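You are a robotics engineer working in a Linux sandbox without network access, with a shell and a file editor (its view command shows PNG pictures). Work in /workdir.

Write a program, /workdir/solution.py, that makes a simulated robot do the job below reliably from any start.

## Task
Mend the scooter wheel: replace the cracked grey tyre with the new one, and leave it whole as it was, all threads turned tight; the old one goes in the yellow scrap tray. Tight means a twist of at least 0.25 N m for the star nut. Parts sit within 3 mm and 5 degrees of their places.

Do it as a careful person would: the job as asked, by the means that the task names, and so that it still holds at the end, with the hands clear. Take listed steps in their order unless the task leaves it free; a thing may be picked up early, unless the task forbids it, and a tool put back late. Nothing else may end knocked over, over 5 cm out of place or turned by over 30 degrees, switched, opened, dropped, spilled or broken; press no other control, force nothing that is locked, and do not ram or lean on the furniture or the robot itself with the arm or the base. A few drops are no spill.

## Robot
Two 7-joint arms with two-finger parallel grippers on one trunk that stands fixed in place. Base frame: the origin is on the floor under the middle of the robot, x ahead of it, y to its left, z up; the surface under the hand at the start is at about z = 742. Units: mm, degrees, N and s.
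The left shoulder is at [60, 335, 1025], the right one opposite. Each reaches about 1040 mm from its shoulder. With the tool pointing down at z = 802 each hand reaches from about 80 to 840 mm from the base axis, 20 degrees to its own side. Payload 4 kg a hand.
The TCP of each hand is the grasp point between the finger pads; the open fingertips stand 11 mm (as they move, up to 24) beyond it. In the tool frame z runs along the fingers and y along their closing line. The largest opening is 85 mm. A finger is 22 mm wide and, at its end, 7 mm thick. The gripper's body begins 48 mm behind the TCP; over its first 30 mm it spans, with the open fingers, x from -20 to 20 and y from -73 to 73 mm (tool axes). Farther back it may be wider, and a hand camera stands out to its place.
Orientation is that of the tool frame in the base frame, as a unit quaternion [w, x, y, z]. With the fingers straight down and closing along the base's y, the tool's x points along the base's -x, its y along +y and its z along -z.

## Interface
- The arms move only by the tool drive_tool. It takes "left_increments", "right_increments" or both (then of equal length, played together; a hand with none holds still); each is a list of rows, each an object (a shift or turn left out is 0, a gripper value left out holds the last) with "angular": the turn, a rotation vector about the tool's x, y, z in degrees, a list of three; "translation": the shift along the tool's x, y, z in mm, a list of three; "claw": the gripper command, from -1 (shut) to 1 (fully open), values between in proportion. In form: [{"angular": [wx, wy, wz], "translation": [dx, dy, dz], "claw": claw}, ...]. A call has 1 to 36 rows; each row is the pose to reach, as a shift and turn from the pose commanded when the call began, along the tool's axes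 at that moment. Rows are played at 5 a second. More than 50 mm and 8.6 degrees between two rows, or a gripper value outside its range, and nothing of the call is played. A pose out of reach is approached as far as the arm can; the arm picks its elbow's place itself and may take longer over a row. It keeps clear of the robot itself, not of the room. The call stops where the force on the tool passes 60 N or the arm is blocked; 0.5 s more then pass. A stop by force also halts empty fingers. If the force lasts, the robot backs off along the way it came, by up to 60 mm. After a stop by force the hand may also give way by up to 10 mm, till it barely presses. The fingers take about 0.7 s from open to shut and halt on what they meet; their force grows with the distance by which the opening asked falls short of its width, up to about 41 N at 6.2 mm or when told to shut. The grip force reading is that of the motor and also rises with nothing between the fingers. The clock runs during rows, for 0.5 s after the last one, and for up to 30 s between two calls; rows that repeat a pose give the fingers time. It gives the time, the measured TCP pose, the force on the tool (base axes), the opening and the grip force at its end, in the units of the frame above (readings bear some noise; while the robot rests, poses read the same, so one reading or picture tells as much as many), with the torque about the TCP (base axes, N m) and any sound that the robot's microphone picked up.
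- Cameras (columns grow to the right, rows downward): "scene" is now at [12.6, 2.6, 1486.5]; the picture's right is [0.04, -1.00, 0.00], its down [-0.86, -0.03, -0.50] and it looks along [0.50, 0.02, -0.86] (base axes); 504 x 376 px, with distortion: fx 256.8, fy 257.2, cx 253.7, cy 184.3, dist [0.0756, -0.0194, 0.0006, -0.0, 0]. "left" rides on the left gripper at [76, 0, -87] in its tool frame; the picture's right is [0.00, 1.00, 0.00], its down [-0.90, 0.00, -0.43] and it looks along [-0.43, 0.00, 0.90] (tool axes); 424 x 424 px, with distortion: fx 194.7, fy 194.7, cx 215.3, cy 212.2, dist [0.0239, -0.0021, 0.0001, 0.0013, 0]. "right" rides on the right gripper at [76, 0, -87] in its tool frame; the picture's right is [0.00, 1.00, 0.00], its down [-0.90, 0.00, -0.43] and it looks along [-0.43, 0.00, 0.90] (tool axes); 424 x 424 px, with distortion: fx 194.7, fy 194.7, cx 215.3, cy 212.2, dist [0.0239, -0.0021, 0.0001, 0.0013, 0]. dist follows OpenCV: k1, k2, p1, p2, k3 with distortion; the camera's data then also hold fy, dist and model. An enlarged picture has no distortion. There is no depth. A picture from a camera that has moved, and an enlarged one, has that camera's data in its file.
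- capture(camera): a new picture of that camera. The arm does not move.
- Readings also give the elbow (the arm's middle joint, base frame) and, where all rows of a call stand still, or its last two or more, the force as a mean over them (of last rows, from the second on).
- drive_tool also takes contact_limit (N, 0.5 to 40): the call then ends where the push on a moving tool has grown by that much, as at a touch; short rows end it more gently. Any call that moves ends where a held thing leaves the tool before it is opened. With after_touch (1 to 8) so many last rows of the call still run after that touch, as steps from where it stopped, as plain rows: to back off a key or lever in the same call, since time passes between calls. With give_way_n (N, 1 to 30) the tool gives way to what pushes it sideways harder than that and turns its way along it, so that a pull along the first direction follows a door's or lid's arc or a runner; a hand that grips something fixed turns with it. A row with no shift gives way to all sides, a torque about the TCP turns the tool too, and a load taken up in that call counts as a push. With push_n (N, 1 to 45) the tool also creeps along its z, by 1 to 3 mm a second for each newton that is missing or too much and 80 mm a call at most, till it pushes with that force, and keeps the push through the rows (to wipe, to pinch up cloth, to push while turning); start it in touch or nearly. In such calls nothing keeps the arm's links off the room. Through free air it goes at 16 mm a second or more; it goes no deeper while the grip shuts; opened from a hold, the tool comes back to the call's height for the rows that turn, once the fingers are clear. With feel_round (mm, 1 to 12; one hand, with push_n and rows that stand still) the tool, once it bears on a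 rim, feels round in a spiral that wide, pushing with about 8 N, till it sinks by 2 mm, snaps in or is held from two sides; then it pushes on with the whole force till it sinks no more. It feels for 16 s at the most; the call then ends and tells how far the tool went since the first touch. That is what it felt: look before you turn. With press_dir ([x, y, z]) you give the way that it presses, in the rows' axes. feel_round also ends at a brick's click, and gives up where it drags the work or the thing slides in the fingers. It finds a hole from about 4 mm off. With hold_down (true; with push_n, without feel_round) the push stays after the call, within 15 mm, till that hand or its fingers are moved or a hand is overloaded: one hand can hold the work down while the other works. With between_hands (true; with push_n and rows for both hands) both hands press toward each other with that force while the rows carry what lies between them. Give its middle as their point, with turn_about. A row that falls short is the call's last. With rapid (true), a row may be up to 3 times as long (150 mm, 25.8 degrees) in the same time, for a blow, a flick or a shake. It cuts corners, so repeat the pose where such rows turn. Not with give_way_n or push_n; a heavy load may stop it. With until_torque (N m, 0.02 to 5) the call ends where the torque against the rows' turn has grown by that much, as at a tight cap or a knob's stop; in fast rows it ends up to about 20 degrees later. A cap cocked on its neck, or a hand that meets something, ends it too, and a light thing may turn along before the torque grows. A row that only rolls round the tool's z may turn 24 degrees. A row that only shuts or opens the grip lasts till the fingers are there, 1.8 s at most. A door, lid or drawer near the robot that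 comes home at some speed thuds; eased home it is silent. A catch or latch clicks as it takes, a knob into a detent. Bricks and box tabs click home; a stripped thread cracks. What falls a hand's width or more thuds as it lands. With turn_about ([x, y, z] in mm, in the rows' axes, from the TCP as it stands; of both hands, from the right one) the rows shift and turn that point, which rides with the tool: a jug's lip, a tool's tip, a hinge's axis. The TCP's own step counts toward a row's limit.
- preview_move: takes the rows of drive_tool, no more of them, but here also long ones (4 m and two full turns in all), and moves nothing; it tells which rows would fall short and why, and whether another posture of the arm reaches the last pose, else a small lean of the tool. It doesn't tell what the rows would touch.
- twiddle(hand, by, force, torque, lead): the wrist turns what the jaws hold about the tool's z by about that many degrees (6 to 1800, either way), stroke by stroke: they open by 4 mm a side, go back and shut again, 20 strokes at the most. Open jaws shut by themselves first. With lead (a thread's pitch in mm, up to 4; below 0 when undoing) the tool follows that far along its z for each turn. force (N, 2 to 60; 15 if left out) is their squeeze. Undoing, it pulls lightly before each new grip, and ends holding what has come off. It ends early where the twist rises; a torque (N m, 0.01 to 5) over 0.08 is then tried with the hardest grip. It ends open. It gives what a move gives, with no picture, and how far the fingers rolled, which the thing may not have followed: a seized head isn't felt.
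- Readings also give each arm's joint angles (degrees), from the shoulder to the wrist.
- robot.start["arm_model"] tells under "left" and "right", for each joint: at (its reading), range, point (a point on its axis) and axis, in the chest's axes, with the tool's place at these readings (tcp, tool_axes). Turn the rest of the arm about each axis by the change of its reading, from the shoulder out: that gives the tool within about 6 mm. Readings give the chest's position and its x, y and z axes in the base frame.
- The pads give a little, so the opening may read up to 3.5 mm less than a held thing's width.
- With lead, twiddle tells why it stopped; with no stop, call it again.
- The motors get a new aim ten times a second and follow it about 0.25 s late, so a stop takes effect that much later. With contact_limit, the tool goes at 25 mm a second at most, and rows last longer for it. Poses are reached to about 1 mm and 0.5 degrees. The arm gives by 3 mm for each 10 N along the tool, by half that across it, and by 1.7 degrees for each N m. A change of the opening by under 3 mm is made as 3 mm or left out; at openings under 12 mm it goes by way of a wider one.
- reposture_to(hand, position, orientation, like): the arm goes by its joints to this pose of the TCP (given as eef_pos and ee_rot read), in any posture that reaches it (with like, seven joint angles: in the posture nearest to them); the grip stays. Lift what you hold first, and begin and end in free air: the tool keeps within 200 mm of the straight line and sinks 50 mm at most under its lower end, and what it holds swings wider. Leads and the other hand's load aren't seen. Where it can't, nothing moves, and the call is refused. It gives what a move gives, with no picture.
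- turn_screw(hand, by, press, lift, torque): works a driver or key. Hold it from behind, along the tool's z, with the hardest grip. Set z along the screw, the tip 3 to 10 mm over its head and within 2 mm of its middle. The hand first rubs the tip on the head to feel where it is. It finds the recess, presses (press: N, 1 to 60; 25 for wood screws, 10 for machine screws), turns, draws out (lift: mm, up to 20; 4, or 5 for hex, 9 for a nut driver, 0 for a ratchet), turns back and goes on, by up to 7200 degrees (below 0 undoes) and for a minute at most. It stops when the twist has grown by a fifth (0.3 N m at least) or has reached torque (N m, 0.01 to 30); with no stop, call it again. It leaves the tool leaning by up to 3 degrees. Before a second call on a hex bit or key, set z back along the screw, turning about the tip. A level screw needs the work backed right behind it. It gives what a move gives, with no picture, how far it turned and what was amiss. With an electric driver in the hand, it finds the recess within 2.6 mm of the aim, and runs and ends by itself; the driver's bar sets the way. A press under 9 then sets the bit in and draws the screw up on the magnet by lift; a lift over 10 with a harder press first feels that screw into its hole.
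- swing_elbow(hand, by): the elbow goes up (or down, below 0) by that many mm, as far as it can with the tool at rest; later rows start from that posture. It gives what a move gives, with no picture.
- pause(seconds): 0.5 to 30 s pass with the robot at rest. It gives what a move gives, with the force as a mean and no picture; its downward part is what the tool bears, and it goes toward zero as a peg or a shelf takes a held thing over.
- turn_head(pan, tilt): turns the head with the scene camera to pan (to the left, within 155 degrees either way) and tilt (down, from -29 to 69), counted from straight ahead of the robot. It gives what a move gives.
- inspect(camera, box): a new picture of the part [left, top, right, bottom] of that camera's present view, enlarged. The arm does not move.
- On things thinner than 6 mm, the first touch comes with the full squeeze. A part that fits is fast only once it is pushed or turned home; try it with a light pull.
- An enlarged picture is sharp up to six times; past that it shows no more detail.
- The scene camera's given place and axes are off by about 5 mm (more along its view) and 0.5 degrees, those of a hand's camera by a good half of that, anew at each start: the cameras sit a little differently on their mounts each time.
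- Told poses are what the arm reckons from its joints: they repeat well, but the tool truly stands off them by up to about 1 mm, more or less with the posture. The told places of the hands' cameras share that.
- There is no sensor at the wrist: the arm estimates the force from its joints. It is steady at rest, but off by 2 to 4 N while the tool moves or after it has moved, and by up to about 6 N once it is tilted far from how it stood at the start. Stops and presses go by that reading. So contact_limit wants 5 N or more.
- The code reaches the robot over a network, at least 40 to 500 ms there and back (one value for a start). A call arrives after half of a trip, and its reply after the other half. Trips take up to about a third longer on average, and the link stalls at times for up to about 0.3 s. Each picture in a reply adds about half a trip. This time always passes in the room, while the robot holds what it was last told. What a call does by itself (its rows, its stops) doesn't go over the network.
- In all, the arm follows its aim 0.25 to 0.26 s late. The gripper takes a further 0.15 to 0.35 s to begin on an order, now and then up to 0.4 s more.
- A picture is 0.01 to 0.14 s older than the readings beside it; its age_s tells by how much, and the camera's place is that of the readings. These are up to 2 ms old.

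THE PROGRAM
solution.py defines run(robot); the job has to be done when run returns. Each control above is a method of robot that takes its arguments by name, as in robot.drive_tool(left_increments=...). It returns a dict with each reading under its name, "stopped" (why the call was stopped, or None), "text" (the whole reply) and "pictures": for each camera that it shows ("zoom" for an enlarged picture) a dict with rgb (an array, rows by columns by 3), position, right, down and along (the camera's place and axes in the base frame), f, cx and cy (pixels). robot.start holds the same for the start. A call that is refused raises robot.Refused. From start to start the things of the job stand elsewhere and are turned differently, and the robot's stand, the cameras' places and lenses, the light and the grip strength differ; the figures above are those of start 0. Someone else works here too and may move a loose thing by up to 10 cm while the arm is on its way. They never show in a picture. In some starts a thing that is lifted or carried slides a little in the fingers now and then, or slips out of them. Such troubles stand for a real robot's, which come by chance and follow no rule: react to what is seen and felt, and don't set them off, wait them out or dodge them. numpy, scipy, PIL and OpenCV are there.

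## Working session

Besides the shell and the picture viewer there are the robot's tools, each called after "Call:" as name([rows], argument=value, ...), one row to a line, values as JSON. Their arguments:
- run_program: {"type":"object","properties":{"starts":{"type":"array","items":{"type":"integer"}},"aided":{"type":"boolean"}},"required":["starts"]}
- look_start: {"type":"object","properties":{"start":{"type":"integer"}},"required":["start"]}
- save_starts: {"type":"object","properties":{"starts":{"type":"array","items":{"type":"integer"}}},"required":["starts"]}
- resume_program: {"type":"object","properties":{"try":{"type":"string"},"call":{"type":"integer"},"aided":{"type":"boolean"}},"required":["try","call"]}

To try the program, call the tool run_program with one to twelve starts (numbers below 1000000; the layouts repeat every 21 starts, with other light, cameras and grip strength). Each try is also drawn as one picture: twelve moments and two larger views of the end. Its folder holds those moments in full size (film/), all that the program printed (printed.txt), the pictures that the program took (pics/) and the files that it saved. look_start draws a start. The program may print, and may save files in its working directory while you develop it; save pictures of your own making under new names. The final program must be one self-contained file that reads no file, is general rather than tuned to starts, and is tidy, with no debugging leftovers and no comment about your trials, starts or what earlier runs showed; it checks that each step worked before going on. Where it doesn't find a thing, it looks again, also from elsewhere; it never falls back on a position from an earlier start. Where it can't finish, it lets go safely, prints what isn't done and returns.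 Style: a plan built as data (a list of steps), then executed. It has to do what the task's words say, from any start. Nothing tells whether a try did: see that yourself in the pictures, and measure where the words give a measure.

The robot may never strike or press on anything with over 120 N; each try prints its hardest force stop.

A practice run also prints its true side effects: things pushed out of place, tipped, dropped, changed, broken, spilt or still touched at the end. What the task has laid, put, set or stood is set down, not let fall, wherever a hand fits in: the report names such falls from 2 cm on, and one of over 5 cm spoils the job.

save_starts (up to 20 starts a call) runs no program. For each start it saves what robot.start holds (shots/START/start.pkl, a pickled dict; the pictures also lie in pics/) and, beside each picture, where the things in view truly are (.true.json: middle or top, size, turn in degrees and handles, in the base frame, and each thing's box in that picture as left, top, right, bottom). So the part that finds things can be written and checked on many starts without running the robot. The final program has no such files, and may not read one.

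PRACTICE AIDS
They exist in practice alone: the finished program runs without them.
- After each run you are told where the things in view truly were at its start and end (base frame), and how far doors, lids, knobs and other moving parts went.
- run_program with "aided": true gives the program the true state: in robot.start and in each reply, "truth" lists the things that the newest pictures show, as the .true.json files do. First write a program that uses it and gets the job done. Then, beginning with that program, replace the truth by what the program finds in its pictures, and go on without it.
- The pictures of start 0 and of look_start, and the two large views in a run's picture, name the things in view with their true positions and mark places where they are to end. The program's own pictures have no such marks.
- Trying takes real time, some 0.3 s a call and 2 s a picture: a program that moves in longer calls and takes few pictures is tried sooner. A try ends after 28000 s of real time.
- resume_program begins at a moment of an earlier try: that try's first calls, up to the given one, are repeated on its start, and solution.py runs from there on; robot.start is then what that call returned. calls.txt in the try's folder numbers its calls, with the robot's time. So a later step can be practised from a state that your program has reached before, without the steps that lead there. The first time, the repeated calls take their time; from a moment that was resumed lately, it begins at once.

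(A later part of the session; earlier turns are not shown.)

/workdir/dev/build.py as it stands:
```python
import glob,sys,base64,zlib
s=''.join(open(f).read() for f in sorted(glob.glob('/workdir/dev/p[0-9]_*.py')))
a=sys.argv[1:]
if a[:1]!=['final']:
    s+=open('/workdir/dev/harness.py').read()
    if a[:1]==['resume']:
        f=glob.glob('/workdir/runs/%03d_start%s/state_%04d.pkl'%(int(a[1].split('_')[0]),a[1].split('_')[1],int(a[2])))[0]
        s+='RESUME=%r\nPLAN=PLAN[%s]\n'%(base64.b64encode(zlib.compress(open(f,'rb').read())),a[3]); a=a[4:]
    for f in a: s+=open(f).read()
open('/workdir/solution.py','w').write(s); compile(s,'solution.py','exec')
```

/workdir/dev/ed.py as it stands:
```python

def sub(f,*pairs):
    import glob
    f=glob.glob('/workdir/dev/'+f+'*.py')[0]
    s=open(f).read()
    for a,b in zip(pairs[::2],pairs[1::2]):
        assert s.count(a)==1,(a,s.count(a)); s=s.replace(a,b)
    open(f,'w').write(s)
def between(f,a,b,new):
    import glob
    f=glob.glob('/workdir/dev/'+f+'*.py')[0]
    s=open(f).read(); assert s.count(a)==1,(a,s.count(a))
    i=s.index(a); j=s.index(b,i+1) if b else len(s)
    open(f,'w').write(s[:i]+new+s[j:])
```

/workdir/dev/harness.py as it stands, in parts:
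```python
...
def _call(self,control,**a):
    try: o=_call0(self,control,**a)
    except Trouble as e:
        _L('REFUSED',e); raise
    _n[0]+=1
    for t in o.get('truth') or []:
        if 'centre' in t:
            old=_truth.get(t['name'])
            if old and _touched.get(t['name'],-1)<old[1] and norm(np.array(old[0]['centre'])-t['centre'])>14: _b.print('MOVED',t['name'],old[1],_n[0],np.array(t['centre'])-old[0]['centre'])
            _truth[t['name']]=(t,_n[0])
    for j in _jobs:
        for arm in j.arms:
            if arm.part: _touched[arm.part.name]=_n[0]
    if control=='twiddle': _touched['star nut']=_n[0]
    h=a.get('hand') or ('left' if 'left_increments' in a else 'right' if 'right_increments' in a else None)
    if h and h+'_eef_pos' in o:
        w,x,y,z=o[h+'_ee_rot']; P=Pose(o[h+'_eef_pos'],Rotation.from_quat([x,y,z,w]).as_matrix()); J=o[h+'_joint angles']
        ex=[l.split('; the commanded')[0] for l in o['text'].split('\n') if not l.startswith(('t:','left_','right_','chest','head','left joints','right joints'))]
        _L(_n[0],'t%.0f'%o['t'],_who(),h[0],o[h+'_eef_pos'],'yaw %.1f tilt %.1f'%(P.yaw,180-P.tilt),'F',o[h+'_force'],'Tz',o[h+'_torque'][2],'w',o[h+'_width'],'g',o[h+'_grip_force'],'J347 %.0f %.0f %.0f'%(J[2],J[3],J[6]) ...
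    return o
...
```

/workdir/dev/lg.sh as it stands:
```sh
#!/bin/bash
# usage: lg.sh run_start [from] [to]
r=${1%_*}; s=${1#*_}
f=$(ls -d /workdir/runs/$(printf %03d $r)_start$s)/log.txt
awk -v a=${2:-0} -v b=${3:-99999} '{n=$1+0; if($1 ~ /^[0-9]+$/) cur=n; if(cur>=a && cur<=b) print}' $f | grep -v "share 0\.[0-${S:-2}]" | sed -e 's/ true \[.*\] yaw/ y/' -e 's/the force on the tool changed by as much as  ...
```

```bash
cd /workdir/dev && python - <<'E'
from ed import *
s=open('harness.py').read()
a="""    for j in _jobs:
        for arm in j.arms:
            if arm.part: _touched[arm.part.name]=_n[0]
    if control=='twiddle': _touched['star nut']=_n[0]
"""
s=s.replace(a,'').replace("    _n[0]+=1\n","    _n[0]+=1\n"+a)
open('harness.py','w').write(s)
E
python build.py; W=170 S=4 ./lg.sh 20_0 0 130
```

```text
1 t9 find_wheel/swing_to l [260.0 570.3 1071.8] yaw 50.1 tilt 0.2 F [-0.1 -1.9 -0.1] Tz -0.16 w 85.2 g 0.1 J347 8 101 1
2 t17 find_wheel/swing_to r [259.8 -570.3 1071.6] yaw -50.3 tilt 0.3 F [1.5 0.3 -0.1] Tz 0.04 w 85.2 g 0.1 J347 -4 101 0
    5 find_wheel/find brake disc [665.06  53.21 842.93] yaw 33.5 tilt 0.2 share 0.71 ERR [5.  8.2 0.9] y -87.0 tilt 0
    5 find_wheel/find brake disc [665.06  53.21 842.92] yaw 33.5 tilt 0.2 share 0.71 ERR [5.  8.2 0.9] y -87.0 tilt 0
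##### done: find the wheel
6 t25 locate/hover/travel l [665.8 54.3 932.7] yaw -24.4 tilt 0.4 F [0.0 -0.7 -1.2] Tz -0.12 w 85.2 g 0.1 J347 -21 34 -6
    8 locate/glance/find star nut [662.92  41.59 865.77] yaw 33.3 tilt 0.1 share 0.92 ERR [ 2.9 -3.4  7.8] y -87.0 tilt 0
    8 locate/glance/find star nut [662.95  41.67 897.75] yaw 33.3 tilt 179.8 share 0.58 ERR [ 2.9 -3.4 15.8] y -87.0 tilt 0
9 t30 views_around/hover/travel l [662.6 41.3 931.6] yaw 89.4 tilt 0.2 F [-0.6 -0.2 -1.5] Tz -0.11 w 85.2 g 0.0 J347 -4 35 -116
    10 views_around/glance/find brake disc [661.68  49.06 850.27] yaw 33.3 tilt 0.2 share 0.72 ERR [1.7 4.1 8.3] y -87.0 tilt 0
    10 views_around/glance/find brake disc [661.68  49.08 850.31] yaw 1.5 tilt 0.2 share 0.52 ERR [1.7 4.1 8.3] y -87.0 tilt 0
11 t37 views_around/hover/travel l [661.8 49.7 946.0] yaw -25.0 tilt 0.1 F [-1.1 -1.0 0.0] Tz -0.08 w 85.2 g 0.0 J347 -20 34 -6
    12 views_around/glance/find brake disc [662.88  41.54 850.18] yaw 33.1 tilt 0.1 share 0.73 ERR [ 2.9 -3.5  8.2] y -87.0 tilt 0
    12 views_around/glance/find brake disc [662.88  41.54 850.17] yaw 33.1 tilt 0.1 share 0.73 ERR [ 2.9 -3.5  8.2] y -87.0 tilt 0
13 t43 views_around/hover/travel l [663.0 41.3 932.3] yaw -140.4 tilt 0.2 F [-0.6 -0.6 0.2] Tz -0.08 w 85.2 g 0.1 J347 -37 34 104
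    14 views_around/glance/find brake disc [655.2   43.47 850.27] yaw 33.1 tilt 0.1 share 0.74 ERR [-4.8 -1.5  8.3] y -87.0 tilt 0
    14 views_around/glance/find brake disc [655.19  43.47 850.26] yaw 33.1 tilt 0.1 share 0.73 ERR [-4.8 -1.5  8.3] y -87.0 tilt 0
15 t49 views_around/hover/travel l [655.5 43.9 932.3] yaw -26.1 tilt 0.5 F [-0.8 -0.8 -0.7] Tz -0.03 w 85.2 g 0.0 J347 -20 37 -6
    16 views_around/glance/find brake disc [662.82  41.31 850.17] yaw 33.6 tilt 0.1 share 0.72 ERR [ 2.8 -3.7  8.2] y -87.0 tilt 0
17 t52 measure_wheel/move l [660.1 44.7 891.4] yaw -26.0 tilt 0.2 F [-1.7 -0.5 -0.1] Tz 0.03 w 85.2 g 0.1 J347 -20 42 -7
18 t58 measure_wheel/sink l [659.7 44.4 855.5] yaw -26.0 tilt 0.3 F [-1.4 -0.3 1.4] Tz 0.06 w 85.2 g 0.0 J347 -20 46 -7 stopped in row 30: TOUCH
    10 measure_wheel/calibrate brake disc [659.79  44.86 842.08] yaw 33.2 tilt 0.0 share 0.72 
    12 measure_wheel/calibrate brake disc [659.79  44.86 842.08] yaw 33.2 tilt 0.0 share 0.74 
    14 measure_wheel/calibrate brake disc [659.79  44.86 842.08] yaw 33.2 tilt 0.0 share 0.73 
    16 measure_wheel/calibrate brake disc [659.79  44.86 842.08] yaw 33.2 tilt 0.0 share 0.72 
##### done: measure the wheel
19 t62 face/withdraw/travel l [403.0 166.7 1001.9] yaw -25.5 tilt 0.0 F [-1.0 -1.5 -1.3] Tz 0.05 w 85.2 g 0.0 J347 -25 100 -7
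20 t65 face/withdraw/move l [259.1 569.8 1072.1] yaw 50.4 tilt 0.3 F [0.1 -1.2 -0.7] Tz -0.03 w 85.2 g 0.1 J347 16 102 0
    23 scan_from_head/scan/find yellow scrap tray [ 670.57 -302.4   741.27] yaw 3.5 tilt 0.3 share 0.99 
    26 scan_from_head/scan/find new tyre [519.91 293.55 742.61] yaw 0.0 tilt 0.3 share 0.98 ERR [-1.1 -0.6  0.6] y -161.0 tilt 0
##### done: survey the table
27 t76 locate/hover/travel r [582.0 -72.7 947.0] yaw 115.2 tilt 0.3 F [-0.4 -0.2 -0.4] Tz 0.14 w 85.2 g 0.1 J347 -43 62 70
28 t78 locate/hover/travel r [635.0 28.0 924.8] yaw 147.1 tilt 0.2 F [-0.2 -0.6 0.8] Tz 0.02 w 85.2 g 0.0 J347 -44 29 104
    30 locate/glance/find brake disc [661.9   41.31 846.38] yaw 33.1 tilt 0.4 share 0.72 ERR [ 1.9 -3.6  4.4] y -87.0 tilt 0
    30 locate/glance/find brake disc [661.9   41.31 846.37] yaw 33.1 tilt 0.4 share 0.72 ERR [ 1.9 -3.6  4.4] y -87.0 tilt 0
31 t81 views_around/hover/travel r [636.8 26.0 924.1] yaw 146.8 tilt 0.2 F [-0.8 0.0 0.8] Tz 0.1 w 85.2 g 0.1 J347 -44 29 104
    32 ready_other_hand/views_around/glance brake disc [661.83  41.47 846.62] yaw 33.0 tilt 0.4 share 0.73 ERR [ 1.8 -3.5  4.6] y -87.0 tilt 0
33 t87 views_around/hover/travel r [636.2 25.4 942.7] yaw 31.8 tilt 0.6 F [0.6 -0.1 0.7] Tz 0.02 w 85.2 g 0.0 J347 -31 28 -7
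    34 ready_other_hand/views_around/glance brake disc [657.48  44.86 846.23] yaw 33.1 tilt 0.2 share 0.74 ERR [-2.5 -0.1  4.2] y -87.0 tilt 0
35 t92 views_around/hover/travel r [631.9 28.9 924.5] yaw -82.9 tilt 0.2 F [0.5 -0.4 -0.2] Tz 0.2 w 85.2 g 0.1 J347 -18 32 -120
    36 ready_other_hand/views_around/glance brake disc [662.56  47.2  846.64] yaw 33.4 tilt 0.2 share 0.70 ERR [2.5 2.2 4.6] y -87.0 tilt 0
37 t98 views_around/hover/travel r [636.8 31.3 923.6] yaw 31.9 tilt 0.3 F [0.3 -0.9 -0.9] Tz -0.05 w 85.2 g 0.0 J347 -32 28 -8
    38 ready_other_hand/views_around/glance brake disc [657.44  44.89 846.42] yaw 33.6 tilt 0.3 share 0.70 ERR [-2.6 -0.1  4.4] y -87.0 tilt 0
    38 views_around/glance/find brake disc [657.4   44.92 846.45] yaw 33.4 tilt 0.4 share 0.71 ERR [-2.6 -0.   4.5] y -87.0 tilt 0
    38 views_around/glance/find brake disc [657.4   44.92 846.45] yaw 33.4 tilt 0.4 share 0.71 ERR [-2.6 -0.   4.4] y -87.0 tilt 0
    32 ready_other_hand/calibrate brake disc [660.78  44.55 842.19] yaw 33.4 tilt 0.1 share 0.73 
    34 ready_other_hand/calibrate brake disc [660.78  44.55 842.19] yaw 33.4 tilt 0.1 share 0.74 
    36 ready_other_hand/calibrate brake disc [660.78  44.55 842.19] yaw 33.4 tilt 0.1 share 0.71 
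    38 ready_other_hand/calibrate brake disc [660.78  44.55 842.19] yaw 33.4 tilt 0.1 share 0.71 ERR [ 0.8 -0.4  0.2] y -87.0 tilt 0
##### done: ready the other hand
39 t102 travel/withdraw/travel r [382.3 -128.2 1001.9] yaw 32.0 tilt 0.2 F [-0.1 -0.2 0.3] Tz 0.08 w 85.2 g 0.0 J347 -44 100 -14
40 t105 travel/withdraw/move r [259.9 -570.3 1070.7] yaw -50.4 tilt 0.4 F [1.1 -1.1 -0.4] Tz -0.03 w 85.2 g 0.1 J347 2 101 0
41 t110 locate/hover/travel l [661.1 44.8 926.5] yaw -25.2 tilt 0.4 F [-0.8 0.5 -1.1] Tz -0.07 w 85.2 g 0.0 J347 -18 38 -6
    42 locate/glance/find star nut [659.64  44.97 857.77] yaw 33.2 tilt 0.4 share 0.95 ERR [-0.4  0.1 -0.2] y -87.0 tilt 0
    42 locate/glance/find star nut [659.65  45.22 889.68] yaw 33.2 tilt 179.6 share 0.61 ERR [-0.4  0.1  7.7] y -87.0 tilt 0
43 t112 take/straddle/fingers l [661.0 44.9 926.8] yaw -25.2 tilt 0.5 F [-0.7 0.5 -1.1] Tz -0.05 w 69.1 g 0.1 J347 -18 38 -6
44 t113 take/straddle/travel l [659.3 44.8 906.9] yaw -27.1 tilt 0.2 F [-0.4 -0.4 -0.4] Tz -0.16 w 69.1 g 0.1 J347 -18 40 -4
    45 take/straddle/glance star nut [659.56  44.78 857.7 ] yaw -26.7 tilt 0.3 share 0.95 ERR [-0.4 -0.2 -0.3] y -87.0 tilt 0
    45 take/straddle/glance star nut [659.56  44.92 889.76] yaw -26.7 tilt 179.7 share 0.61 ERR [-0.4 -0.1  7.8] y -87.0 tilt 0
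46 t116 take/straddle/sink l [659.5 44.8 883.9] yaw -26.6 tilt 0.4 F [-1.2 -0.6 0.8] Tz -0.07 w 69.1 g 0.0 J347 -18 42 -5
    47 take/straddle/glance star nut [659.47  45.13 857.59] yaw -26.8 tilt 0.3 share 0.95 ERR [-0.5  0.2 -0.4] y -87.0 tilt 0
    47 take/straddle/glance star nut [659.38  45.33 889.39] yaw -26.8 tilt 179.7 share 0.61 ERR [-0.6  0.3  7.4] y -87.0 tilt 0
48 t117 take/straddle/sink l [659.6 45.1 882.5] yaw -27.1 tilt 0.2 F [-0.7 -2.0 -0.6] Tz -0.03 w 69.1 g 0.0 J347 -18 43 -5
49 t195 take/unscrew/twiddle l [660.0 44.8 889.1] yaw 143.0 tilt 0.3 F [-0.6 -1.0 -0.7] Tz -0.21 w 64.0 g 0.1 J347 24 43 -160 fingers rolled: -890.0 strokes: 6
50 t268 take/unscrew/twiddle l [659.8 45.0 892.9] yaw 143.2 tilt 0.2 F [-1.2 -1.0 -0.6] Tz 0.0 w 64.0 g 0.0 J347 25 42 -159 fingers rolled: -720.0 strokes: 5
51 t338 take/unscrew/twiddle l [659.9 45.6 901.7] yaw 142.8 tilt 0.5 F [-0.4 -0.4 -1.7] Tz -0.05 w 43.2 g 40.0 J347 26 43 -159 fingers rolled: -720.0 strokes: 5 stopped: 
52 t340 shift/take l [660.0 45.5 906.4] yaw 142.8 tilt 0.5 F [-0.5 -1.6 -1.3] Tz -0.12 w 43.2 g 40.1 J347 26 42 -159
    53 take/check_hold/glance star nut [659.99  45.47 878.16] yaw 142.1 tilt 0.4 share 0.96 ERR [ 0.  -0.6 -0.8] y 82.0 tilt 0
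54 t345 put_aside/set_down/travel l [354.8 13.9 784.4] yaw 73.3 tilt 1.0 F [0.1 -0.5 -1.1] Tz -0.03 w 41.5 g 39.4 J347 8 109 -110
    55 check_hold/glance/find star nut [355.64  17.23 741.95] yaw 1.3 tilt 0.9 share 0.98 ERR [-0.3 -0.6 -1. ] y 1.0 tilt 1
    55 check_hold/glance/find star nut [355.85  17.69 773.95] yaw 1.3 tilt 179.1 share 0.59 ERR [-0.2 -0.5  6.9] y 1.0 tilt 1
56 t347 set_down/lower/sink l [354.1 10.8 789.4] yaw 73.2 tilt 0.1 F [-1.2 0.7 -2.8] Tz -0.14 w 41.5 g 39.0 J347 9 108 -112
57 t349 set_down/lower/sink l [354.7 10.4 784.1] yaw 73.2 tilt 0.1 F [-1.3 -0.5 -0.2] Tz -0.02 w 41.5 g 39.2 J347 9 108 -111 stopped in row 7: TOUCH
58 t350 set_down/let_go/fingers l [354.7 10.4 784.1] yaw 73.2 tilt 0.1 F [-1.3 -0.8 -0.5] Tz -0.01 w 54.4 g 0.1 J347 9 108 -112
59 t352 set_down/let_go/move l [354.3 10.6 814.2] yaw 73.2 tilt 0.1 F [-0.2 -0.5 -2.1] Tz -0.17 w 54.4 g 0.1 J347 10 107 -112
60 t353 locate/hover/travel l [355.6 14.5 807.7] yaw 73.2 tilt 0.1 F [-1.5 -0.6 0.6] Tz -0.16 w 54.4 g 0.0 J347 10 108 -111
61 t355 shift/locate/fingers l [355.6 14.5 807.7] yaw 73.2 tilt 0.1 F [-1.6 -0.6 0.6] Tz -0.17 w 85.2 g 0.1 J347 10 108 -111
    62 shift/locate/glance star nut [355.68  14.25 741.66] yaw 61.2 tilt 0.1 share 0.98 ERR [-0.3 -0.7 -0.3] y 1.0 tilt 0
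    62 shift/locate/glance star nut [355.61  14.32 773.66] yaw 61.2 tilt 179.8 share 0.62 ERR [-0.4 -0.7  7.7] y 1.0 tilt 0
##### done: take off the star nut
63 t360 locate/hover/travel l [660.2 44.1 912.5] yaw -25.5 tilt 0.1 F [-1.2 -0.2 -1.1] Tz -0.26 w 85.2 g 0.0 J347 -13 39 -4
    64 shift/locate/glance brake disc [659.91  44.84 841.94] yaw 33.2 tilt 0.2 share 0.96 ERR [-0.1 -0.1 -0.1] y -87.0 tilt 0
65 t361 take/straddle/fingers l [660.2 44.1 912.6] yaw -25.4 tilt 0.2 F [-1.1 -0.1 -1.0] Tz -0.28 w 60.4 g 0.0 J347 -13 39 -4
66 t363 take/straddle/travel l [660.1 44.7 893.7] yaw -26.8 tilt 0.2 F [-1.3 -0.4 0.1] Tz -0.13 w 60.4 g 0.0 J347 -13 42 -3
    67 take/straddle/glance brake disc [659.95  45.05 841.84] yaw 33.1 tilt 0.3 share 0.95 ERR [-0.   0.1 -0.2] y -87.0 tilt 0
68 t365 take/straddle/sink l [660.0 44.9 869.5] yaw -27.3 tilt 0.0 F [-0.2 -0.8 0.4] Tz -0.08 w 60.4 g 0.1 J347 -13 44 -3
    69 take/straddle/glance brake disc [659.89  45.07 841.83] yaw 33.1 tilt 0.3 share 0.93 ERR [-0.1  0.1 -0.2] y -87.0 tilt 0
70 t367 take/straddle/sink l [659.9 44.9 869.6] yaw -26.8 tilt 0.1 F [-0.8 -0.7 -0.1] Tz -0.09 w 60.4 g 0.1 J347 -13 44 -4
71 t368 shift/take/fingers l [659.9 44.9 869.7] yaw -26.8 tilt 0.2 F [-0.6 -0.6 0.1] Tz -0.08 w 34.0 g 40.5 J347 -13 44 -4
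72 t371 shift/take l [660.0 45.8 909.8] yaw -26.8 tilt 0.2 F [-1.0 -0.9 -2.8] Tz -0.14 w 34.0 g 40.3 J347 -13 40 -3
    73 take/check_hold/glance brake disc [659.68  46.   881.83] yaw 33.2 tilt 0.1 share 0.97 ERR [-0.3  0.  -1.2] y -87.0 tilt 0
74 t376 put_aside/set_down/travel l [459.9 98.6 783.2] yaw -31.1 tilt 0.5 F [-0.4 -0.5 -1.3] Tz -0.1 w 34.0 g 40.7 J347 -14 102 -12
    75 set_down/check_hold/glance brake disc [459.59  98.84 755.42] yaw 29.1 tilt 0.5 share 0.98 ERR [-0.4 -0.2 -0.6] y -91.0 tilt 1
76 t377 set_down/lower/sink l [459.8 99.3 774.6] yaw -31.6 tilt 0.2 F [-0.5 -1.3 -0.7] Tz -0.04 w 34.0 g 40.7 J347 -14 103 -12
77 t380 set_down/lower/sink l [460.6 98.7 769.6] yaw -31.6 tilt 0.2 F [-1.0 -0.4 -0.3] Tz -0.12 w 34.0 g 41.4 J347 -13 103 -12 stopped in row 8: TOUCH
78 t381 set_down/let_go/fingers l [459.5 98.6 769.3] yaw -31.6 tilt 0.2 F [-1.1 -1.2 -0.7] Tz -0.14 w 47.2 g 0.0 J347 -13 103 -12
79 t382 set_down/let_go/move l [459.7 98.7 799.3] yaw -31.6 tilt 0.2 F [-0.8 0.0 -0.3] Tz -0.14 w 47.2 g 0.0 J347 -14 102 -11
80 t384 locate/hover/travel l [460.2 99.0 844.5] yaw -31.2 tilt 0.3 F [-1.0 -1.5 -1.2] Tz -0.13 w 47.2 g 0.1 J347 -16 99 -10
81 t386 shift/locate/fingers l [460.2 99.0 844.4] yaw -31.2 tilt 0.3 F [-1.1 -1.5 -1.3] Tz -0.13 w 85.2 g 0.0 J347 -16 99 -10
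    82 shift/locate/glance brake disc [459.37  99.02 741.71] yaw 28.4 tilt 0.2 share 1.00 ERR [-0.6  0.  -0.3] y -92.0 tilt 0
##### done: take off the brake disc
83 t389 locate/hover/travel l [659.5 45.5 912.9] yaw -25.7 tilt 0.2 F [-1.6 -0.4 -1.1] Tz -0.16 w 85.2 g 0.1 J347 -13 40 -4
    84 shift/locate/glance outer rim half [659.99  44.69 797.14] yaw 4.3 tilt 0.1 share 0.60 ERR [-0.1 -0.3 -0.4] y -87.0 tilt 0
    84 locate/glance/find outer rim half [659.97  44.69 797.18] yaw 33.1 tilt 0.2 share 0.87 ERR [-0.1 -0.3 -0.3] y -87.0 tilt 0
85 t391 take/straddle/fingers l [659.5 45.5 912.8] yaw -25.7 tilt 0.2 F [-1.6 -0.5 -1.1] Tz -0.16 w 66.5 g 0.1 J347 -13 40 -4
86 t392 take/straddle/travel l [660.2 44.2 874.7] yaw -26.7 tilt 0.1 F [-1.0 -0.1 -0.3] Tz -0.12 w 66.5 g 0.0 J347 -13 43 -3
    87 take/straddle/glance outer rim half [660.    44.84 797.16] yaw -26.9 tilt 0.1 share 0.86 ERR [-0.  -0.1 -0.3] y -87.0 tilt 0
88 t395 take/straddle/sink l [660.3 44.7 851.0] yaw -26.7 tilt 0.1 F [-1.0 -0.6 0.7] Tz 0.04 w 66.5 g 0.1 J347 -12 46 -4
    89 take/straddle/glance outer rim half [659.8   45.26 797.68] yaw -26.8 tilt 0.9 share 0.73 ERR [0.1 0.1 0.2] y -87.0 tilt 0
90 t396 take/straddle/sink l [659.1 45.5 850.6] yaw -27.1 tilt 0.3 F [-0.4 -1.0 0.2] Tz -0.05 w 66.5 g 0.2 J347 -12 46 -3
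91 t398 shift/take/fingers l [659.4 45.6 851.5] yaw -27.0 tilt 0.2 F [-0.1 0.2 0.2] Tz 0.02 w 40.0 g 40.8 J347 -12 46 -3
92 t402 shift/take l [660.0 45.7 936.6] yaw -27.0 tilt 0.2 F [-1.1 -1.0 -6.3] Tz -0.07 w 40.0 g 40.8 J347 -12 36 -2
    93 take/check_hold/glance outer rim half [660.4   45.62 881.51] yaw -26.8 tilt 0.2 share 0.94 ERR [-0.7 -0.3 -1. ] y -87.0 tilt 0
94 t407 put_aside/set_down/travel l [469.0 -100.0 808.7] yaw -48.0 tilt 0.6 F [-1.0 -0.6 -3.1] Tz -0.05 w 40.0 g 40.6 J347 -17 70 -9
    95 set_down/check_hold/glance outer rim half [ 469.34 -100.1   753.94] yaw -47.7 tilt 0.3 share 0.95 ERR [-0.6 -0.2 -0.6] y -108.0 tilt 0
96 t409 set_down/lower/sink l [469.5 -100.2 801.1] yaw -47.9 tilt 0.1 F [-0.1 -1.4 -1.6] Tz 0.09 w 40.0 g 40.4 J347 -17 71 -9
97 t411 set_down/lower/sink l [469.4 -100.4 796.4] yaw -47.9 tilt 0.3 F [-0.6 -0.8 -2.1] Tz 0.06 w 40.0 g 41.0 J347 -16 71 -9 stopped in row 7: TOUCH
98 t413 set_down/let_go/fingers l [469.4 -100.4 796.7] yaw -47.9 tilt 0.3 F [-1.2 -0.6 -0.1] Tz 0.02 w 53.5 g 0.0 J347 -16 71 -9
99 t414 set_down/let_go/move l [469.2 -100.7 827.1] yaw -47.9 tilt 0.3 F [-0.4 -0.5 -1.9] Tz -0.19 w 53.5 g 0.1 J347 -17 70 -9
100 t415 locate/hover/travel l [469.7 -100.0 830.0] yaw -47.9 tilt 0.3 F [-0.4 -1.2 -2.9] Tz -0.22 w 53.5 g 0.1 J347 -17 70 -8
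101 t417 shift/locate/fingers l [469.8 -100.0 830.2] yaw -47.9 tilt 0.3 F [-0.8 -1.4 -2.5] Tz -0.22 w 85.2 g 0.0 J347 -17 69 -8
    102 shift/locate/glance outer rim half [ 469.93 -100.8   741.78] yaw -47.7 tilt 0.1 share 0.95 ERR [-0.1  0.2 -0.7] y -108.0 tilt 0
##### done: take off the outer rim half
103 t420 face/withdraw/travel l [322.0 55.4 1001.4] yaw -46.4 tilt 0.5 F [-0.7 -1.3 -0.3] Tz 0.06 w 85.2 g 0.1 J347 -22 101 -6
104 t424 face/withdraw/move l [261.4 570.2 1072.7] yaw 50.1 tilt 0.4 F [-1.6 -0.8 -1.2] Tz -0.14 w 85.2 g 0.2 J347 30 102 0
    107 scan_from_head/scan/find yellow scrap tray [ 670.66 -302.41  741.27] yaw 3.5 tilt 0.3 share 0.99 
108 t432 locate/hover/travel r [632.2 9.5 916.7] yaw 115.7 tilt 0.4 F [1.3 -0.1 -0.1] Tz 0.16 w 85.2 g 0.1 J347 -37 37 74
109 t433 locate/hover/travel r [642.7 34.6 912.6] yaw 121.8 tilt 0.2 F [0.3 -1.4 0.2] Tz 0.16 w 85.2 g 0.1 J347 -37 26 81
    110 shift/locate/glance cracked grey tyre [660.59  44.58 774.86] yaw 0.0 tilt 0.4 share 0.82 ERR [ 0.7 -0.5 -0.1] y -87.0 tilt 0
111 t435 take/straddle/fingers r [642.7 34.6 912.9] yaw 121.8 tilt 0.2 F [0.3 -1.5 0.3] Tz 0.16 w 53.2 g 0.1 J347 -37 26 81
112 t437 take/straddle/travel r [582.1 -0.8 847.8] yaw 120.3 tilt 0.3 F [1.1 -1.4 0.3] Tz 0.12 w 53.2 g 0.1 J347 -39 62 68
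    113 take/straddle/glance cracked grey tyre [660.89  44.69 774.31] yaw 0.0 tilt 1.4 share 0.66 ERR [ 0.6  0.1 -0.7] y -87.0 tilt 0
    113 straddle/glance/find cracked grey tyre [660.89  44.69 774.31] yaw 0.0 tilt 1.4 share 0.67 ERR [ 0.6  0.1 -0.7] y -87.0 tilt 0
    113 straddle/glance/find cracked grey tyre [660.89  44.69 774.3 ] yaw 0.0 tilt 1.4 share 0.67 ERR [ 0.6  0.1 -0.7] y -87.0 tilt 0
114 t440 take/straddle/sink r [582.6 0.4 824.5] yaw 119.7 tilt 0.3 F [0.6 -0.7 0.6] Tz 0.1 w 53.2 g 0.1 J347 -38 62 68
    115 take/straddle/glance cracked grey tyre [660.46  44.1  773.83] yaw 0.0 tilt 1.7 share 0.74 ERR [ 0.2 -0.3 -1.2] y -87.0 tilt 0
116 t441 take/straddle/sink r [581.8 -0.6 824.2] yaw 119.8 tilt 1.7 F [-0.4 -0.5 -0.1] Tz 0.08 w 53.2 g 0.0 J347 -37 63 66
117 t443 shift/take/fingers r [581.8 -0.5 823.8] yaw 119.8 tilt 1.7 F [0.0 -0.6 0.5] Tz 0.09 w 26.8 g 40.9 J347 -37 63 66
118 t448 scrap/shift/take r [582.0 -0.8 928.7] yaw 119.9 tilt 1.7 F [1.3 0.0 -5.2] Tz 0.09 w 26.8 g 40.8 J347 -39 54 70
    119 take/check_hold/glance cracked grey tyre [660.21  44.6  878.61] yaw 0.1 tilt 0.6 share 0.97 ERR [ 0.4 -0.3 -0.4] y -87.0 tilt 0
120 t454 shift/set_down/travel r [580.9 -306.2 832.5] yaw 92.8 tilt 1.8 F [0.6 -0.2 -4.6] Tz 0.0 w 26.8 g 40.6 J347 -33 88 66
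    121 set_down/check_hold/glance cracked grey tyre [ 671.45 -301.32  783.89] yaw -26.9 tilt 0.3 share 0.97 ERR [ 0.5 -0.2 -0.1] y -114.0 tilt 0
122 t457 set_down/lower/sink r [580.0 -306.3 799.0] yaw 92.3 tilt 1.4 F [0.1 -1.1 -3.8] Tz 0.21 w 26.8 g 41.0 J347 -31 90 64
123 t459 set_down/lower/sink r [579.9 -306.3 794.9] yaw 92.7 tilt 1.7 F [0.9 -1.5 -2.1] Tz 0.23 w 26.8 g 41.0 J347 -31 90 64 stopped in row 8: TOUCH
124 t460 set_down/let_go/fingers r [580.0 -306.3 795.0] yaw 92.7 tilt 1.7 F [-0.1 -0.5 -0.6] Tz 0.19 w 43.2 g 0.1 J347 -31 90 64
125 t462 set_down/let_go/move r [579.3 -305.7 824.9] yaw 92.8 tilt 1.9 F [1.4 -0.5 -1.6] Tz 0.1 w 43.2 g 0.1 J347 -32 89 65
126 t464 locate/hover/travel r [670.2 -302.3 843.2] yaw 92.8 tilt 0.1 F [0.9 -0.4 -0.1] Tz 0.04 w 43.2 g 0.0 J347 -33 64 73
127 t465 shift/locate/fingers r [670.2 -302.3 843.3] yaw 92.8 tilt 0.1 F [0.8 -0.5 -0.2] Tz 0.04 w 85.2 g 0.1 J347 -33 64 73
    128 shift/locate/glance cracked grey tyre [ 670.65 -302.5   746.01] yaw -26.9 tilt 0.5 share 0.92 ERR [ 0.7 -0.7  0. ] y -114.0 tilt 0
##### done: put the cracked tyre in the scrap tray
129 t470 travel/withdraw/travel r [440.9 -312.1 1002.1] yaw 2.4 tilt 0.3 F [1.4 -0.4 -0.8] Tz 0.11 w 85.2 g 0.1 J347 -18 100 -5
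130 t472 travel/withdraw/move r [259.6 -570.1 1073.9] yaw -50.2 tilt 0.3 F [1.0 0.1 -0.3] Tz 0.09 w 85.2 g 0.1 J347 10 101 1
```

View /workdir/runs/020_start0/film.png

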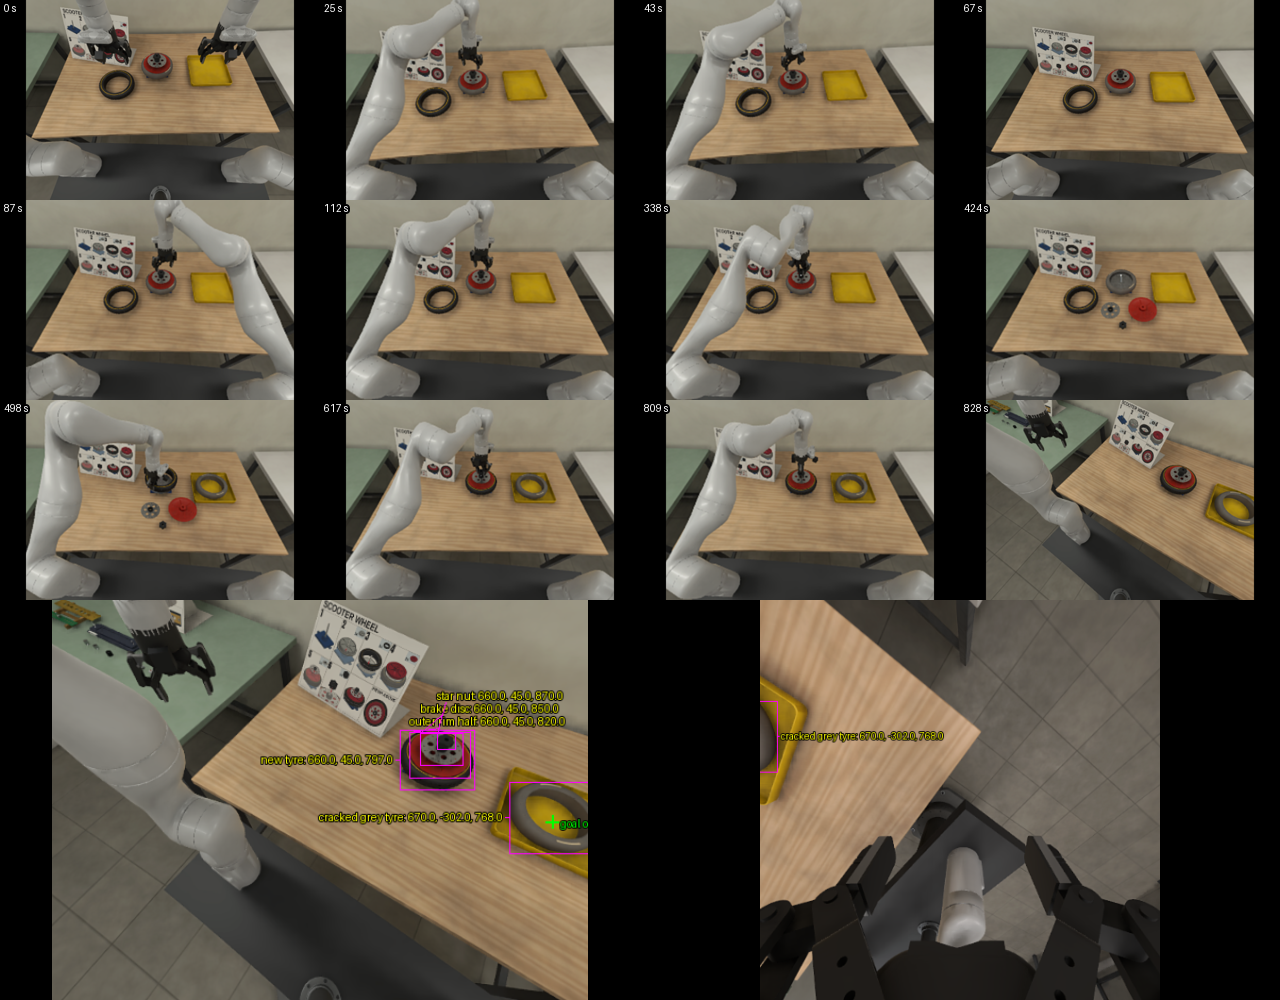

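```bash
cd /workdir/dev && W=170 S=4 ./lg.sh 20_0 200 260; echo; W=170 S=4 ./lg.sh 20_3 50 62;  W=170 S=0 ./lg.sh 20_3 250 270
```

```text
200 t583 locate/hover/travel l [660.4 45.0 912.4] yaw -26.8 tilt 0.2 F [-0.2 -0.6 -1.3] Tz -0.13 w 47.2 g 0.1 J347 6 39 4
201 t585 shift/locate/fingers l [660.4 44.9 912.4] yaw -26.8 tilt 0.2 F [-0.3 -0.7 -1.4] Tz -0.12 w 85.2 g 0.0 J347 6 39 4
    202 shift/locate/glance brake disc [660.06  44.62 841.82] yaw 33.1 tilt 0.2 share 0.94 ERR [ 0.1 -0.3 -0.2] y -87.0 tilt 0
##### done: refit the brake disc
203 t590 locate/hover/travel l [355.6 14.1 808.3] yaw 73.3 tilt 0.2 F [-0.3 -0.1 -0.8] Tz -0.15 w 85.2 g 0.0 J347 28 108 -96
    204 shift/locate/glance star nut [355.81  14.23 741.59] yaw 61.2 tilt 0.2 share 0.97 ERR [-0.2 -0.8 -0.4] y 1.0 tilt 0
    204 shift/locate/glance star nut [355.68  14.29 773.6 ] yaw 61.2 tilt 179.7 share 0.62 ERR [-0.3 -0.7  7.6] y 1.0 tilt 0
205 t591 take/straddle/fingers l [355.6 14.1 808.2] yaw 73.3 tilt 0.2 F [-0.3 -0.2 -0.8] Tz -0.14 w 69.1 g 0.2 J347 28 108 -96
206 t593 take/straddle/travel l [355.9 14.0 791.2] yaw 60.9 tilt 0.0 F [-0.9 -0.3 -0.2] Tz -0.14 w 69.1 g 0.0 J347 23 109 -86
    207 take/straddle/glance star nut [355.78  14.13 741.8 ] yaw 61.3 tilt 0.3 share 0.96 ERR [-0.3 -0.8 -0.2] y 1.0 tilt 0
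    207 take/straddle/glance star nut [355.66  14.2  773.84] yaw 61.3 tilt 179.7 share 0.60 ERR [-0.3 -0.8  7.8] y 1.0 tilt 0
208 t596 take/straddle/sink l [356.0 14.6 766.7] yaw 61.5 tilt 0.1 F [-1.6 -1.8 -0.4] Tz -0.1 w 69.1 g 0.1 J347 22 110 -84
    209 take/straddle/glance star nut [355.74  14.39 741.74] yaw 61.2 tilt 0.2 share 0.96 ERR [-0.3 -0.6 -0.3] y 1.0 tilt 0
    209 take/straddle/glance star nut [355.63  14.37 773.66] yaw 61.2 tilt 179.8 share 0.55 ERR [-0.3 -0.6  7.7] y 1.0 tilt 0
210 t597 take/straddle/sink l [356.0 14.3 767.1] yaw 61.5 tilt 0.1 F [-1.6 -1.8 -0.4] Tz -0.09 w 69.1 g 0.2 J347 22 110 -84
211 t599 shift/take/fingers l [355.8 14.4 767.1] yaw 61.1 tilt 0.2 F [-1.3 -1.2 -0.4] Tz -0.09 w 43.2 g 40.9 J347 21 110 -84
212 t600 tighten/shift/take l [355.3 14.3 782.7] yaw 61.1 tilt 0.2 F [-0.6 -1.0 -1.5] Tz -0.17 w 43.2 g 40.7 J347 23 109 -85
    213 take/check_hold/glance star nut [355.04  14.42 756.88] yaw 61.2 tilt 0.2 share 0.99 ERR [-1.  -0.6 -1.1] y 1.0 tilt 0
214 t606 start_nut/line_up/travel l [659.5 45.8 902.3] yaw 109.7 tilt 0.2 F [-0.9 -0.7 -0.8] Tz -0.03 w 43.2 g 40.7 J347 37 43 -122
    215 line_up/check_hold/glance star nut [659.6   45.62 876.78] yaw 109.7 tilt 0.4 share 0.98 ERR [-0.5 -0.4 -0.2] y 50.0 tilt 0
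    215 line_up/check_hold/glance star nut [659.39  45.63 908.89] yaw 109.6 tilt 179.8 share 0.54 ERR [-0.6 -0.3  7.9] y 50.0 tilt 0
216 t608 start_nut/line_up/move l [661.1 45.8 900.9] yaw 109.7 tilt 0.4 F [-1.5 -1.4 -1.1] Tz -0.13 w 43.2 g 40.1 J347 37 41 -122
    217 line_up/check_hold/glance star nut [660.39  45.55 875.5 ] yaw 109.7 tilt 0.2 share 0.98 ERR [-0.6 -0.5 -0.5] y 50.0 tilt 0
    217 line_up/check_hold/glance star nut [660.59  45.46 907.35] yaw 109.7 tilt 179.6 share 0.52 ERR [-0.5 -0.5  7.3] y 50.0 tilt 0
218 t609 start_nut/line_up/move l [660.1 44.5 902.2] yaw 109.7 tilt 0.4 F [-0.8 -0.2 -2.0] Tz -0.28 w 43.2 g 40.8 J347 37 42 -122
    219 line_up/check_hold/glance star nut [659.81  44.52 876.83] yaw 109.7 tilt 0.2 share 0.98 ERR [-0.2 -0.5 -0.2] y 50.0 tilt 0
    219 line_up/check_hold/glance star nut [659.92  44.46 908.74] yaw 109.6 tilt 179.8 share 0.53 ERR [-0.1 -0.5  7.7] y 50.0 tilt 0
220 t613 start_nut/lower/sink l [659.8 44.6 893.7] yaw 109.6 tilt 0.4 F [-0.9 -1.6 4.3] Tz -0.08 w 43.2 g 40.2 J347 37 43 -122
221 t617 tighten/shift/start_nut l [659.6 45.1 893.2] yaw -26.3 tilt 0.3 F [-2.0 -0.5 6.0] Tz -0.12 w 43.2 g 40.7 J347 11 43 5
222 t621 tighten/shift/start_nut l [660.0 45.1 892.2] yaw -162.4 tilt 0.3 F [-1.2 -0.7 6.1] Tz -0.14 w 43.2 g 40.4 J347 -16 42 131
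223 t623 tighten/shift/start_nut l [660.0 45.1 892.3] yaw -162.5 tilt 0.3 F [2.7 -2.7 -8.7] Tz -0.14 w 43.2 g 40.2 J347 -16 42 131
224 t624 tighten/shift/start_nut l [660.0 45.1 892.2] yaw -162.5 tilt 0.3 F [1.7 -2.9 -0.2] Tz -0.12 w 43.2 g 40.3 J347 -16 42 131
225 t625 start_nut/let_go/fingers l [659.0 45.3 892.0] yaw -162.5 tilt 0.3 F [-1.0 -1.3 -1.4] Tz -0.03 w 56.9 g 0.0 J347 -16 43 131
226 t627 start_nut/let_go/move l [659.1 45.9 921.9] yaw -162.5 tilt 0.3 F [-1.5 -0.6 -0.8] Tz -0.08 w 56.9 g 0.0 J347 -16 39 132
227 t629 locate/hover/travel l [660.3 44.6 933.3] yaw -145.4 tilt 0.2 F [-1.4 -0.1 -1.8] Tz -0.06 w 56.9 g 0.1 J347 -14 36 116
228 t630 shift/locate/fingers l [660.3 44.6 933.4] yaw -145.4 tilt 0.3 F [-1.3 0.0 -1.8] Tz -0.06 w 84.8 g 0.2 J347 -14 36 116
    229 shift/locate/glance star nut [659.93  44.85 867.03] yaw -162.8 tilt 0.3 share 0.88 ERR [-0.  -0.1 -1. ] y 137.0 tilt 0
    229 shift/locate/glance star nut [660.06  44.89 898.97] yaw -162.7 tilt 179.8 share 0.55 ERR [ 0.  -0.1  7. ] y 137.0 tilt 0
230 t632 tighten/straddle/fingers l [660.3 44.6 933.4] yaw -145.4 tilt 0.3 F [-1.3 0.0 -1.8] Tz -0.07 w 68.8 g 0.0 J347 -14 36 116
231 t637 tighten/straddle/travel l [659.7 45.2 915.4] yaw -42.9 tilt 0.2 F [-1.0 -0.6 0.3] Tz -0.07 w 68.8 g 0.0 J347 3 39 18
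    232 tighten/straddle/glance star nut [659.63  45.15 867.  ] yaw -162.5 tilt 0.5 share 0.98 ERR [-0.3  0.2 -1. ] y 137.0 tilt 0
    232 tighten/straddle/glance star nut [659.72  45.43 898.9 ] yaw -162.5 tilt 179.5 share 0.63 ERR [-0.3  0.3  6.9] y 137.0 tilt 0
233 t639 tighten/straddle/sink l [660.0 45.2 892.0] yaw -42.5 tilt 0.6 F [-1.0 -0.1 -0.6] Tz -0.14 w 68.8 g 0.0 J347 2 42 18
    234 tighten/straddle/glance star nut [659.67  44.94 866.99] yaw -162.7 tilt 0.2 share 0.95 ERR [-0.3 -0.  -1. ] y 137.0 tilt 0
    234 tighten/straddle/glance star nut [659.73  45.05 899.02] yaw -162.7 tilt 179.8 share 0.56 ERR [-0.3  0.   7. ] y 137.0 tilt 0
235 t641 tighten/straddle/sink l [660.2 45.3 892.5] yaw -42.9 tilt 0.6 F [-0.9 -0.1 -0.2] Tz -0.17 w 68.8 g 0.1 J347 2 42 19
236 t707 tighten/twiddle l [660.6 44.7 889.4] yaw 166.7 tilt 0.3 F [-0.1 -0.2 -0.6] Tz -0.06 w 61.2 g 0.1 J347 -29 41 158 fingers rolled: 870.0 strokes: 6
237 t768 tighten/twiddle l [658.9 45.2 886.8] yaw 166.4 tilt 0.3 F [0.1 -0.7 -1.1] Tz -0.13 w 61.2 g 0.0 J347 -30 42 157 fingers rolled: 720.0 strokes: 5
238 t808 tighten/twiddle l [659.6 46.0 885.2] yaw -88.8 tilt 0.2 F [-1.9 -0.9 -0.5] Tz -0.08 w 61.6 g 0.1 J347 -12 43 59 fingers rolled: 296.0 strokes: 4 stopped: the twi
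239 t810 tighten/let_go/fingers l [659.6 46.0 885.2] yaw -88.8 tilt 0.2 F [-1.9 -1.1 -0.6] Tz -0.08 w 74.8 g 0.1 J347 -12 43 59
240 t812 tighten/let_go/move l [659.1 46.0 915.7] yaw -88.8 tilt 0.2 F [-1.5 -0.6 -0.5] Tz -0.13 w 74.8 g 0.0 J347 -12 40 60
241 t813 locate/hover/travel l [659.9 44.9 924.0] yaw -88.8 tilt 0.2 F [-1.0 0.1 -0.7] Tz -0.14 w 74.8 g 0.2 J347 -12 38 60
242 t814 tighten/locate/fingers l [659.9 44.9 923.9] yaw -88.8 tilt 0.2 F [-1.1 0.1 -0.8] Tz -0.14 w 85.2 g 0.1 J347 -12 38 60
    243 locate/glance/find star nut [659.84  45.28 857.82] yaw 28.5 tilt 0.2 share 0.92 ERR [-0.1  0.3 -0.2] y 29.0 tilt 0
    243 locate/glance/find star nut [659.92  45.37 889.76] yaw 28.4 tilt 179.9 share 0.59 ERR [-0.1  0.3  7.8] y 29.0 tilt 0
##### done: refit the star nut and turn it tight
244 t818 face/withdraw/travel l [403.3 166.6 1001.8] yaw -25.5 tilt 0.3 F [-0.3 0.0 -0.3] Tz -0.13 w 85.2 g 0.1 J347 -2 101 -1
245 t821 face/withdraw/move l [259.4 570.1 1070.8] yaw 50.3 tilt 0.3 F [-0.8 -1.7 -0.3] Tz -0.05 w 85.2 g 0.0 J347 36 102 1
    248 scan_from_head/scan/find yellow scrap tray [ 600.74 -306.36  741.96] yaw 3.7 tilt 0.1 share 0.50 
    253 scan_from_head/scan/find yellow scrap tray [ 668.73 -302.1   741.84] yaw 2.7 tilt 0.1 share 0.76 
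    253 scan_from_head/scan/find yellow scrap tray [ 670.47 -292.98  741.34] yaw 3.4 tilt 0.3 share 0.72 
    255 finish/scan/find cracked grey tyre [ 671.98 -299.03  744.05] yaw 0.0 tilt 0.4 share 0.95 ERR [ 2.1  2.9 -2. ] y -114.0 tilt 0
##### done: clear the hands and look the work over
mounts [array([-1.88  0.8   9.21  0.14  0.01  0.17]) array([ 1.92 -3.37  2.78  0.24  0.05 -0.15])] cpu 15.291754872

50 t260 take/unscrew/twiddle l [717.1 186.2 890.4] yaw 157.7 tilt 1.1 F [0.7 0.7 -0.8] Tz -0.14 w 64.1 g 0.0 J347 26 37 -162 fingers rolled: -720.0 strokes: 5
51 t330 take/unscrew/twiddle l [718.4 185.4 898.4] yaw 158.1 tilt 0.5 F [0.3 0.4 -1.6] Tz -0.12 w 42.5 g 34.0 J347 26 36 -162 fingers rolled: -720.0 strokes: 5 stopped: i
52 t332 shift/take l [718.2 185.5 903.5] yaw 158.1 tilt 0.5 F [0.1 0.5 -1.9] Tz 0.02 w 42.5 g 34.6 J347 26 36 -162
    53 take/check_hold/glance star nut [717.19 186.11 875.98] yaw 151.3 tilt 1.9 share 0.98 ERR [-0.4  0.1 -2. ] y 92.0 tilt 2
    53 take/check_hold/glance star nut [718.37 186.15 907.84] yaw 151.3 tilt 178.0 share 0.52 ERR [-0.1  0.1  5.9] y 92.0 tilt 2
54 t337 put_aside/set_down/travel l [401.0 160.2 779.9] yaw 94.0 tilt 1.3 F [0.5 0.0 -0.6] Tz 0.03 w 42.5 g 33.8 J347 8 120 -108
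    55 set_down/check_hold/glance star nut [401.31 160.32 752.29] yaw 87.1 tilt 0.3 share 0.98 ERR [-0.6  0.3 -1.7] y 27.0 tilt 0
    55 set_down/check_hold/glance star nut [401.48 160.27 784.18] yaw 87.1 tilt 179.7 share 0.53 ERR [-0.6  0.3  6.2] y 27.0 tilt 0
56 t339 set_down/lower/sink l [400.8 161.0 772.2] yaw 93.4 tilt 1.6 F [-0.2 -0.2 1.2] Tz -0.03 w 42.5 g 34.4 J347 8 121 -107
57 t341 set_down/lower/sink l [401.5 161.1 766.8] yaw 93.9 tilt 1.2 F [-0.3 0.0 0.6] Tz 0.09 w 42.5 g 33.8 J347 8 120 -107 stopped in row 8: TOUCH
58 t342 set_down/let_go/fingers l [401.5 161.1 766.8] yaw 93.9 tilt 1.2 F [-0.1 -0.3 0.0] Tz 0.09 w 55.3 g 0.0 J347 8 120 -107
59 t343 set_down/let_go/move l [401.0 161.6 797.3] yaw 93.9 tilt 1.3 F [0.0 0.1 -1.2] Tz -0.03 w 55.3 g 0.1 J347 10 120 -108
60 t345 locate/hover/travel l [402.1 161.1 804.9] yaw 93.9 tilt 0.2 F [-0.2 -0.6 -0.2] Tz -0.1 w 55.3 g 0.0 J347 11 118 -109
61 t346 shift/locate/fingers l [402.1 161.1 804.9] yaw 93.9 tilt 0.2 F [-0.1 -0.7 -0.2] Tz -0.1 w 85.1 g 0.0 J347 11 118 -109
    62 shift/locate/glance star nut [402.06 161.27 738.94] yaw 86.9 tilt 0.2 share 0.96 ERR [-0.9  0.3 -2.1] y 27.0 tilt 0
    62 shift/locate/glance star nut [402.13 161.21 770.91] yaw 86.9 tilt 179.8 share 0.64 ERR [-0.9  0.2  5.9] y 27.0 tilt 0
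##### done: take off the star nut
250 t834 tighten/let_go/fingers l [716.6 186.2 882.2] yaw -27.1 tilt 0.9 F [-0.2 0.1 -0.1] Tz -0.07 w 74.3 g 0.0 J347 -0 37 14
251 t836 tighten/let_go/move l [716.7 186.0 912.3] yaw -27.1 tilt 0.9 F [1.0 0.6 -0.7] Tz -0.02 w 74.3 g 0.0 J347 -0 33 15
252 t837 locate/hover/travel l [716.6 186.3 921.2] yaw -27.1 tilt 0.3 F [0.1 0.6 -0.3] Tz -0.02 w 74.3 g 0.0 J347 -0 34 15
253 t838 tighten/locate/fingers l [716.5 186.3 921.2] yaw -27.1 tilt 0.3 F [0.1 0.5 -0.3] Tz 0.0 w 85.1 g 0.0 J347 -0 34 15
    254 tighten/locate/glance star nut [716.19 186.05 854.64] yaw -15.7 tilt 0.1 share 0.94 ERR [-0.8  0.1 -2.4] y 44.0 tilt 0
    254 tighten/locate/glance star nut [716.21 186.02 886.65] yaw -15.7 tilt 179.9 share 0.61 ERR [-0.8  0.   5.7] y 44.0 tilt 0
##### done: refit the star nut and turn it tight
255 t842 face/withdraw/travel l [430.9 248.3 997.8] yaw -12.2 tilt 0.3 F [0.7 -0.2 -1.2] Tz -0.11 w 85.1 g 0.0 J347 0 102 0
256 t844 face/withdraw/move l [259.7 570.2 1068.7] yaw 50.2 tilt 0.1 F [0.6 0.0 -0.5] Tz -0.1 w 85.1 g 0.1 J347 31 102 1
    259 scan_from_head/scan/find yellow scrap tray [ 703.07 -170.19  738.71] yaw 8.8 tilt 0.1 share 0.55 
    259 scan_from_head/scan/find yellow scrap tray [ 704.27 -165.2   738.96] yaw 5.6 tilt 0.1 share 0.47 
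    261 finish/scan/find cracked grey tyre [ 756.2  -159.44  742.66] yaw 0.0 tilt 0.2 share 0.95 ERR [-3.7  1.5 -1.3] y -128.0 tilt 0
##### done: clear the hands and look the work over
mounts [array([-0.9  -1.34 -6.34  0.21  0.1   0.02]) array([-0.2   0.48 -0.08 -0.1  -0.11 -0.04])] cpu 12.212304644
```

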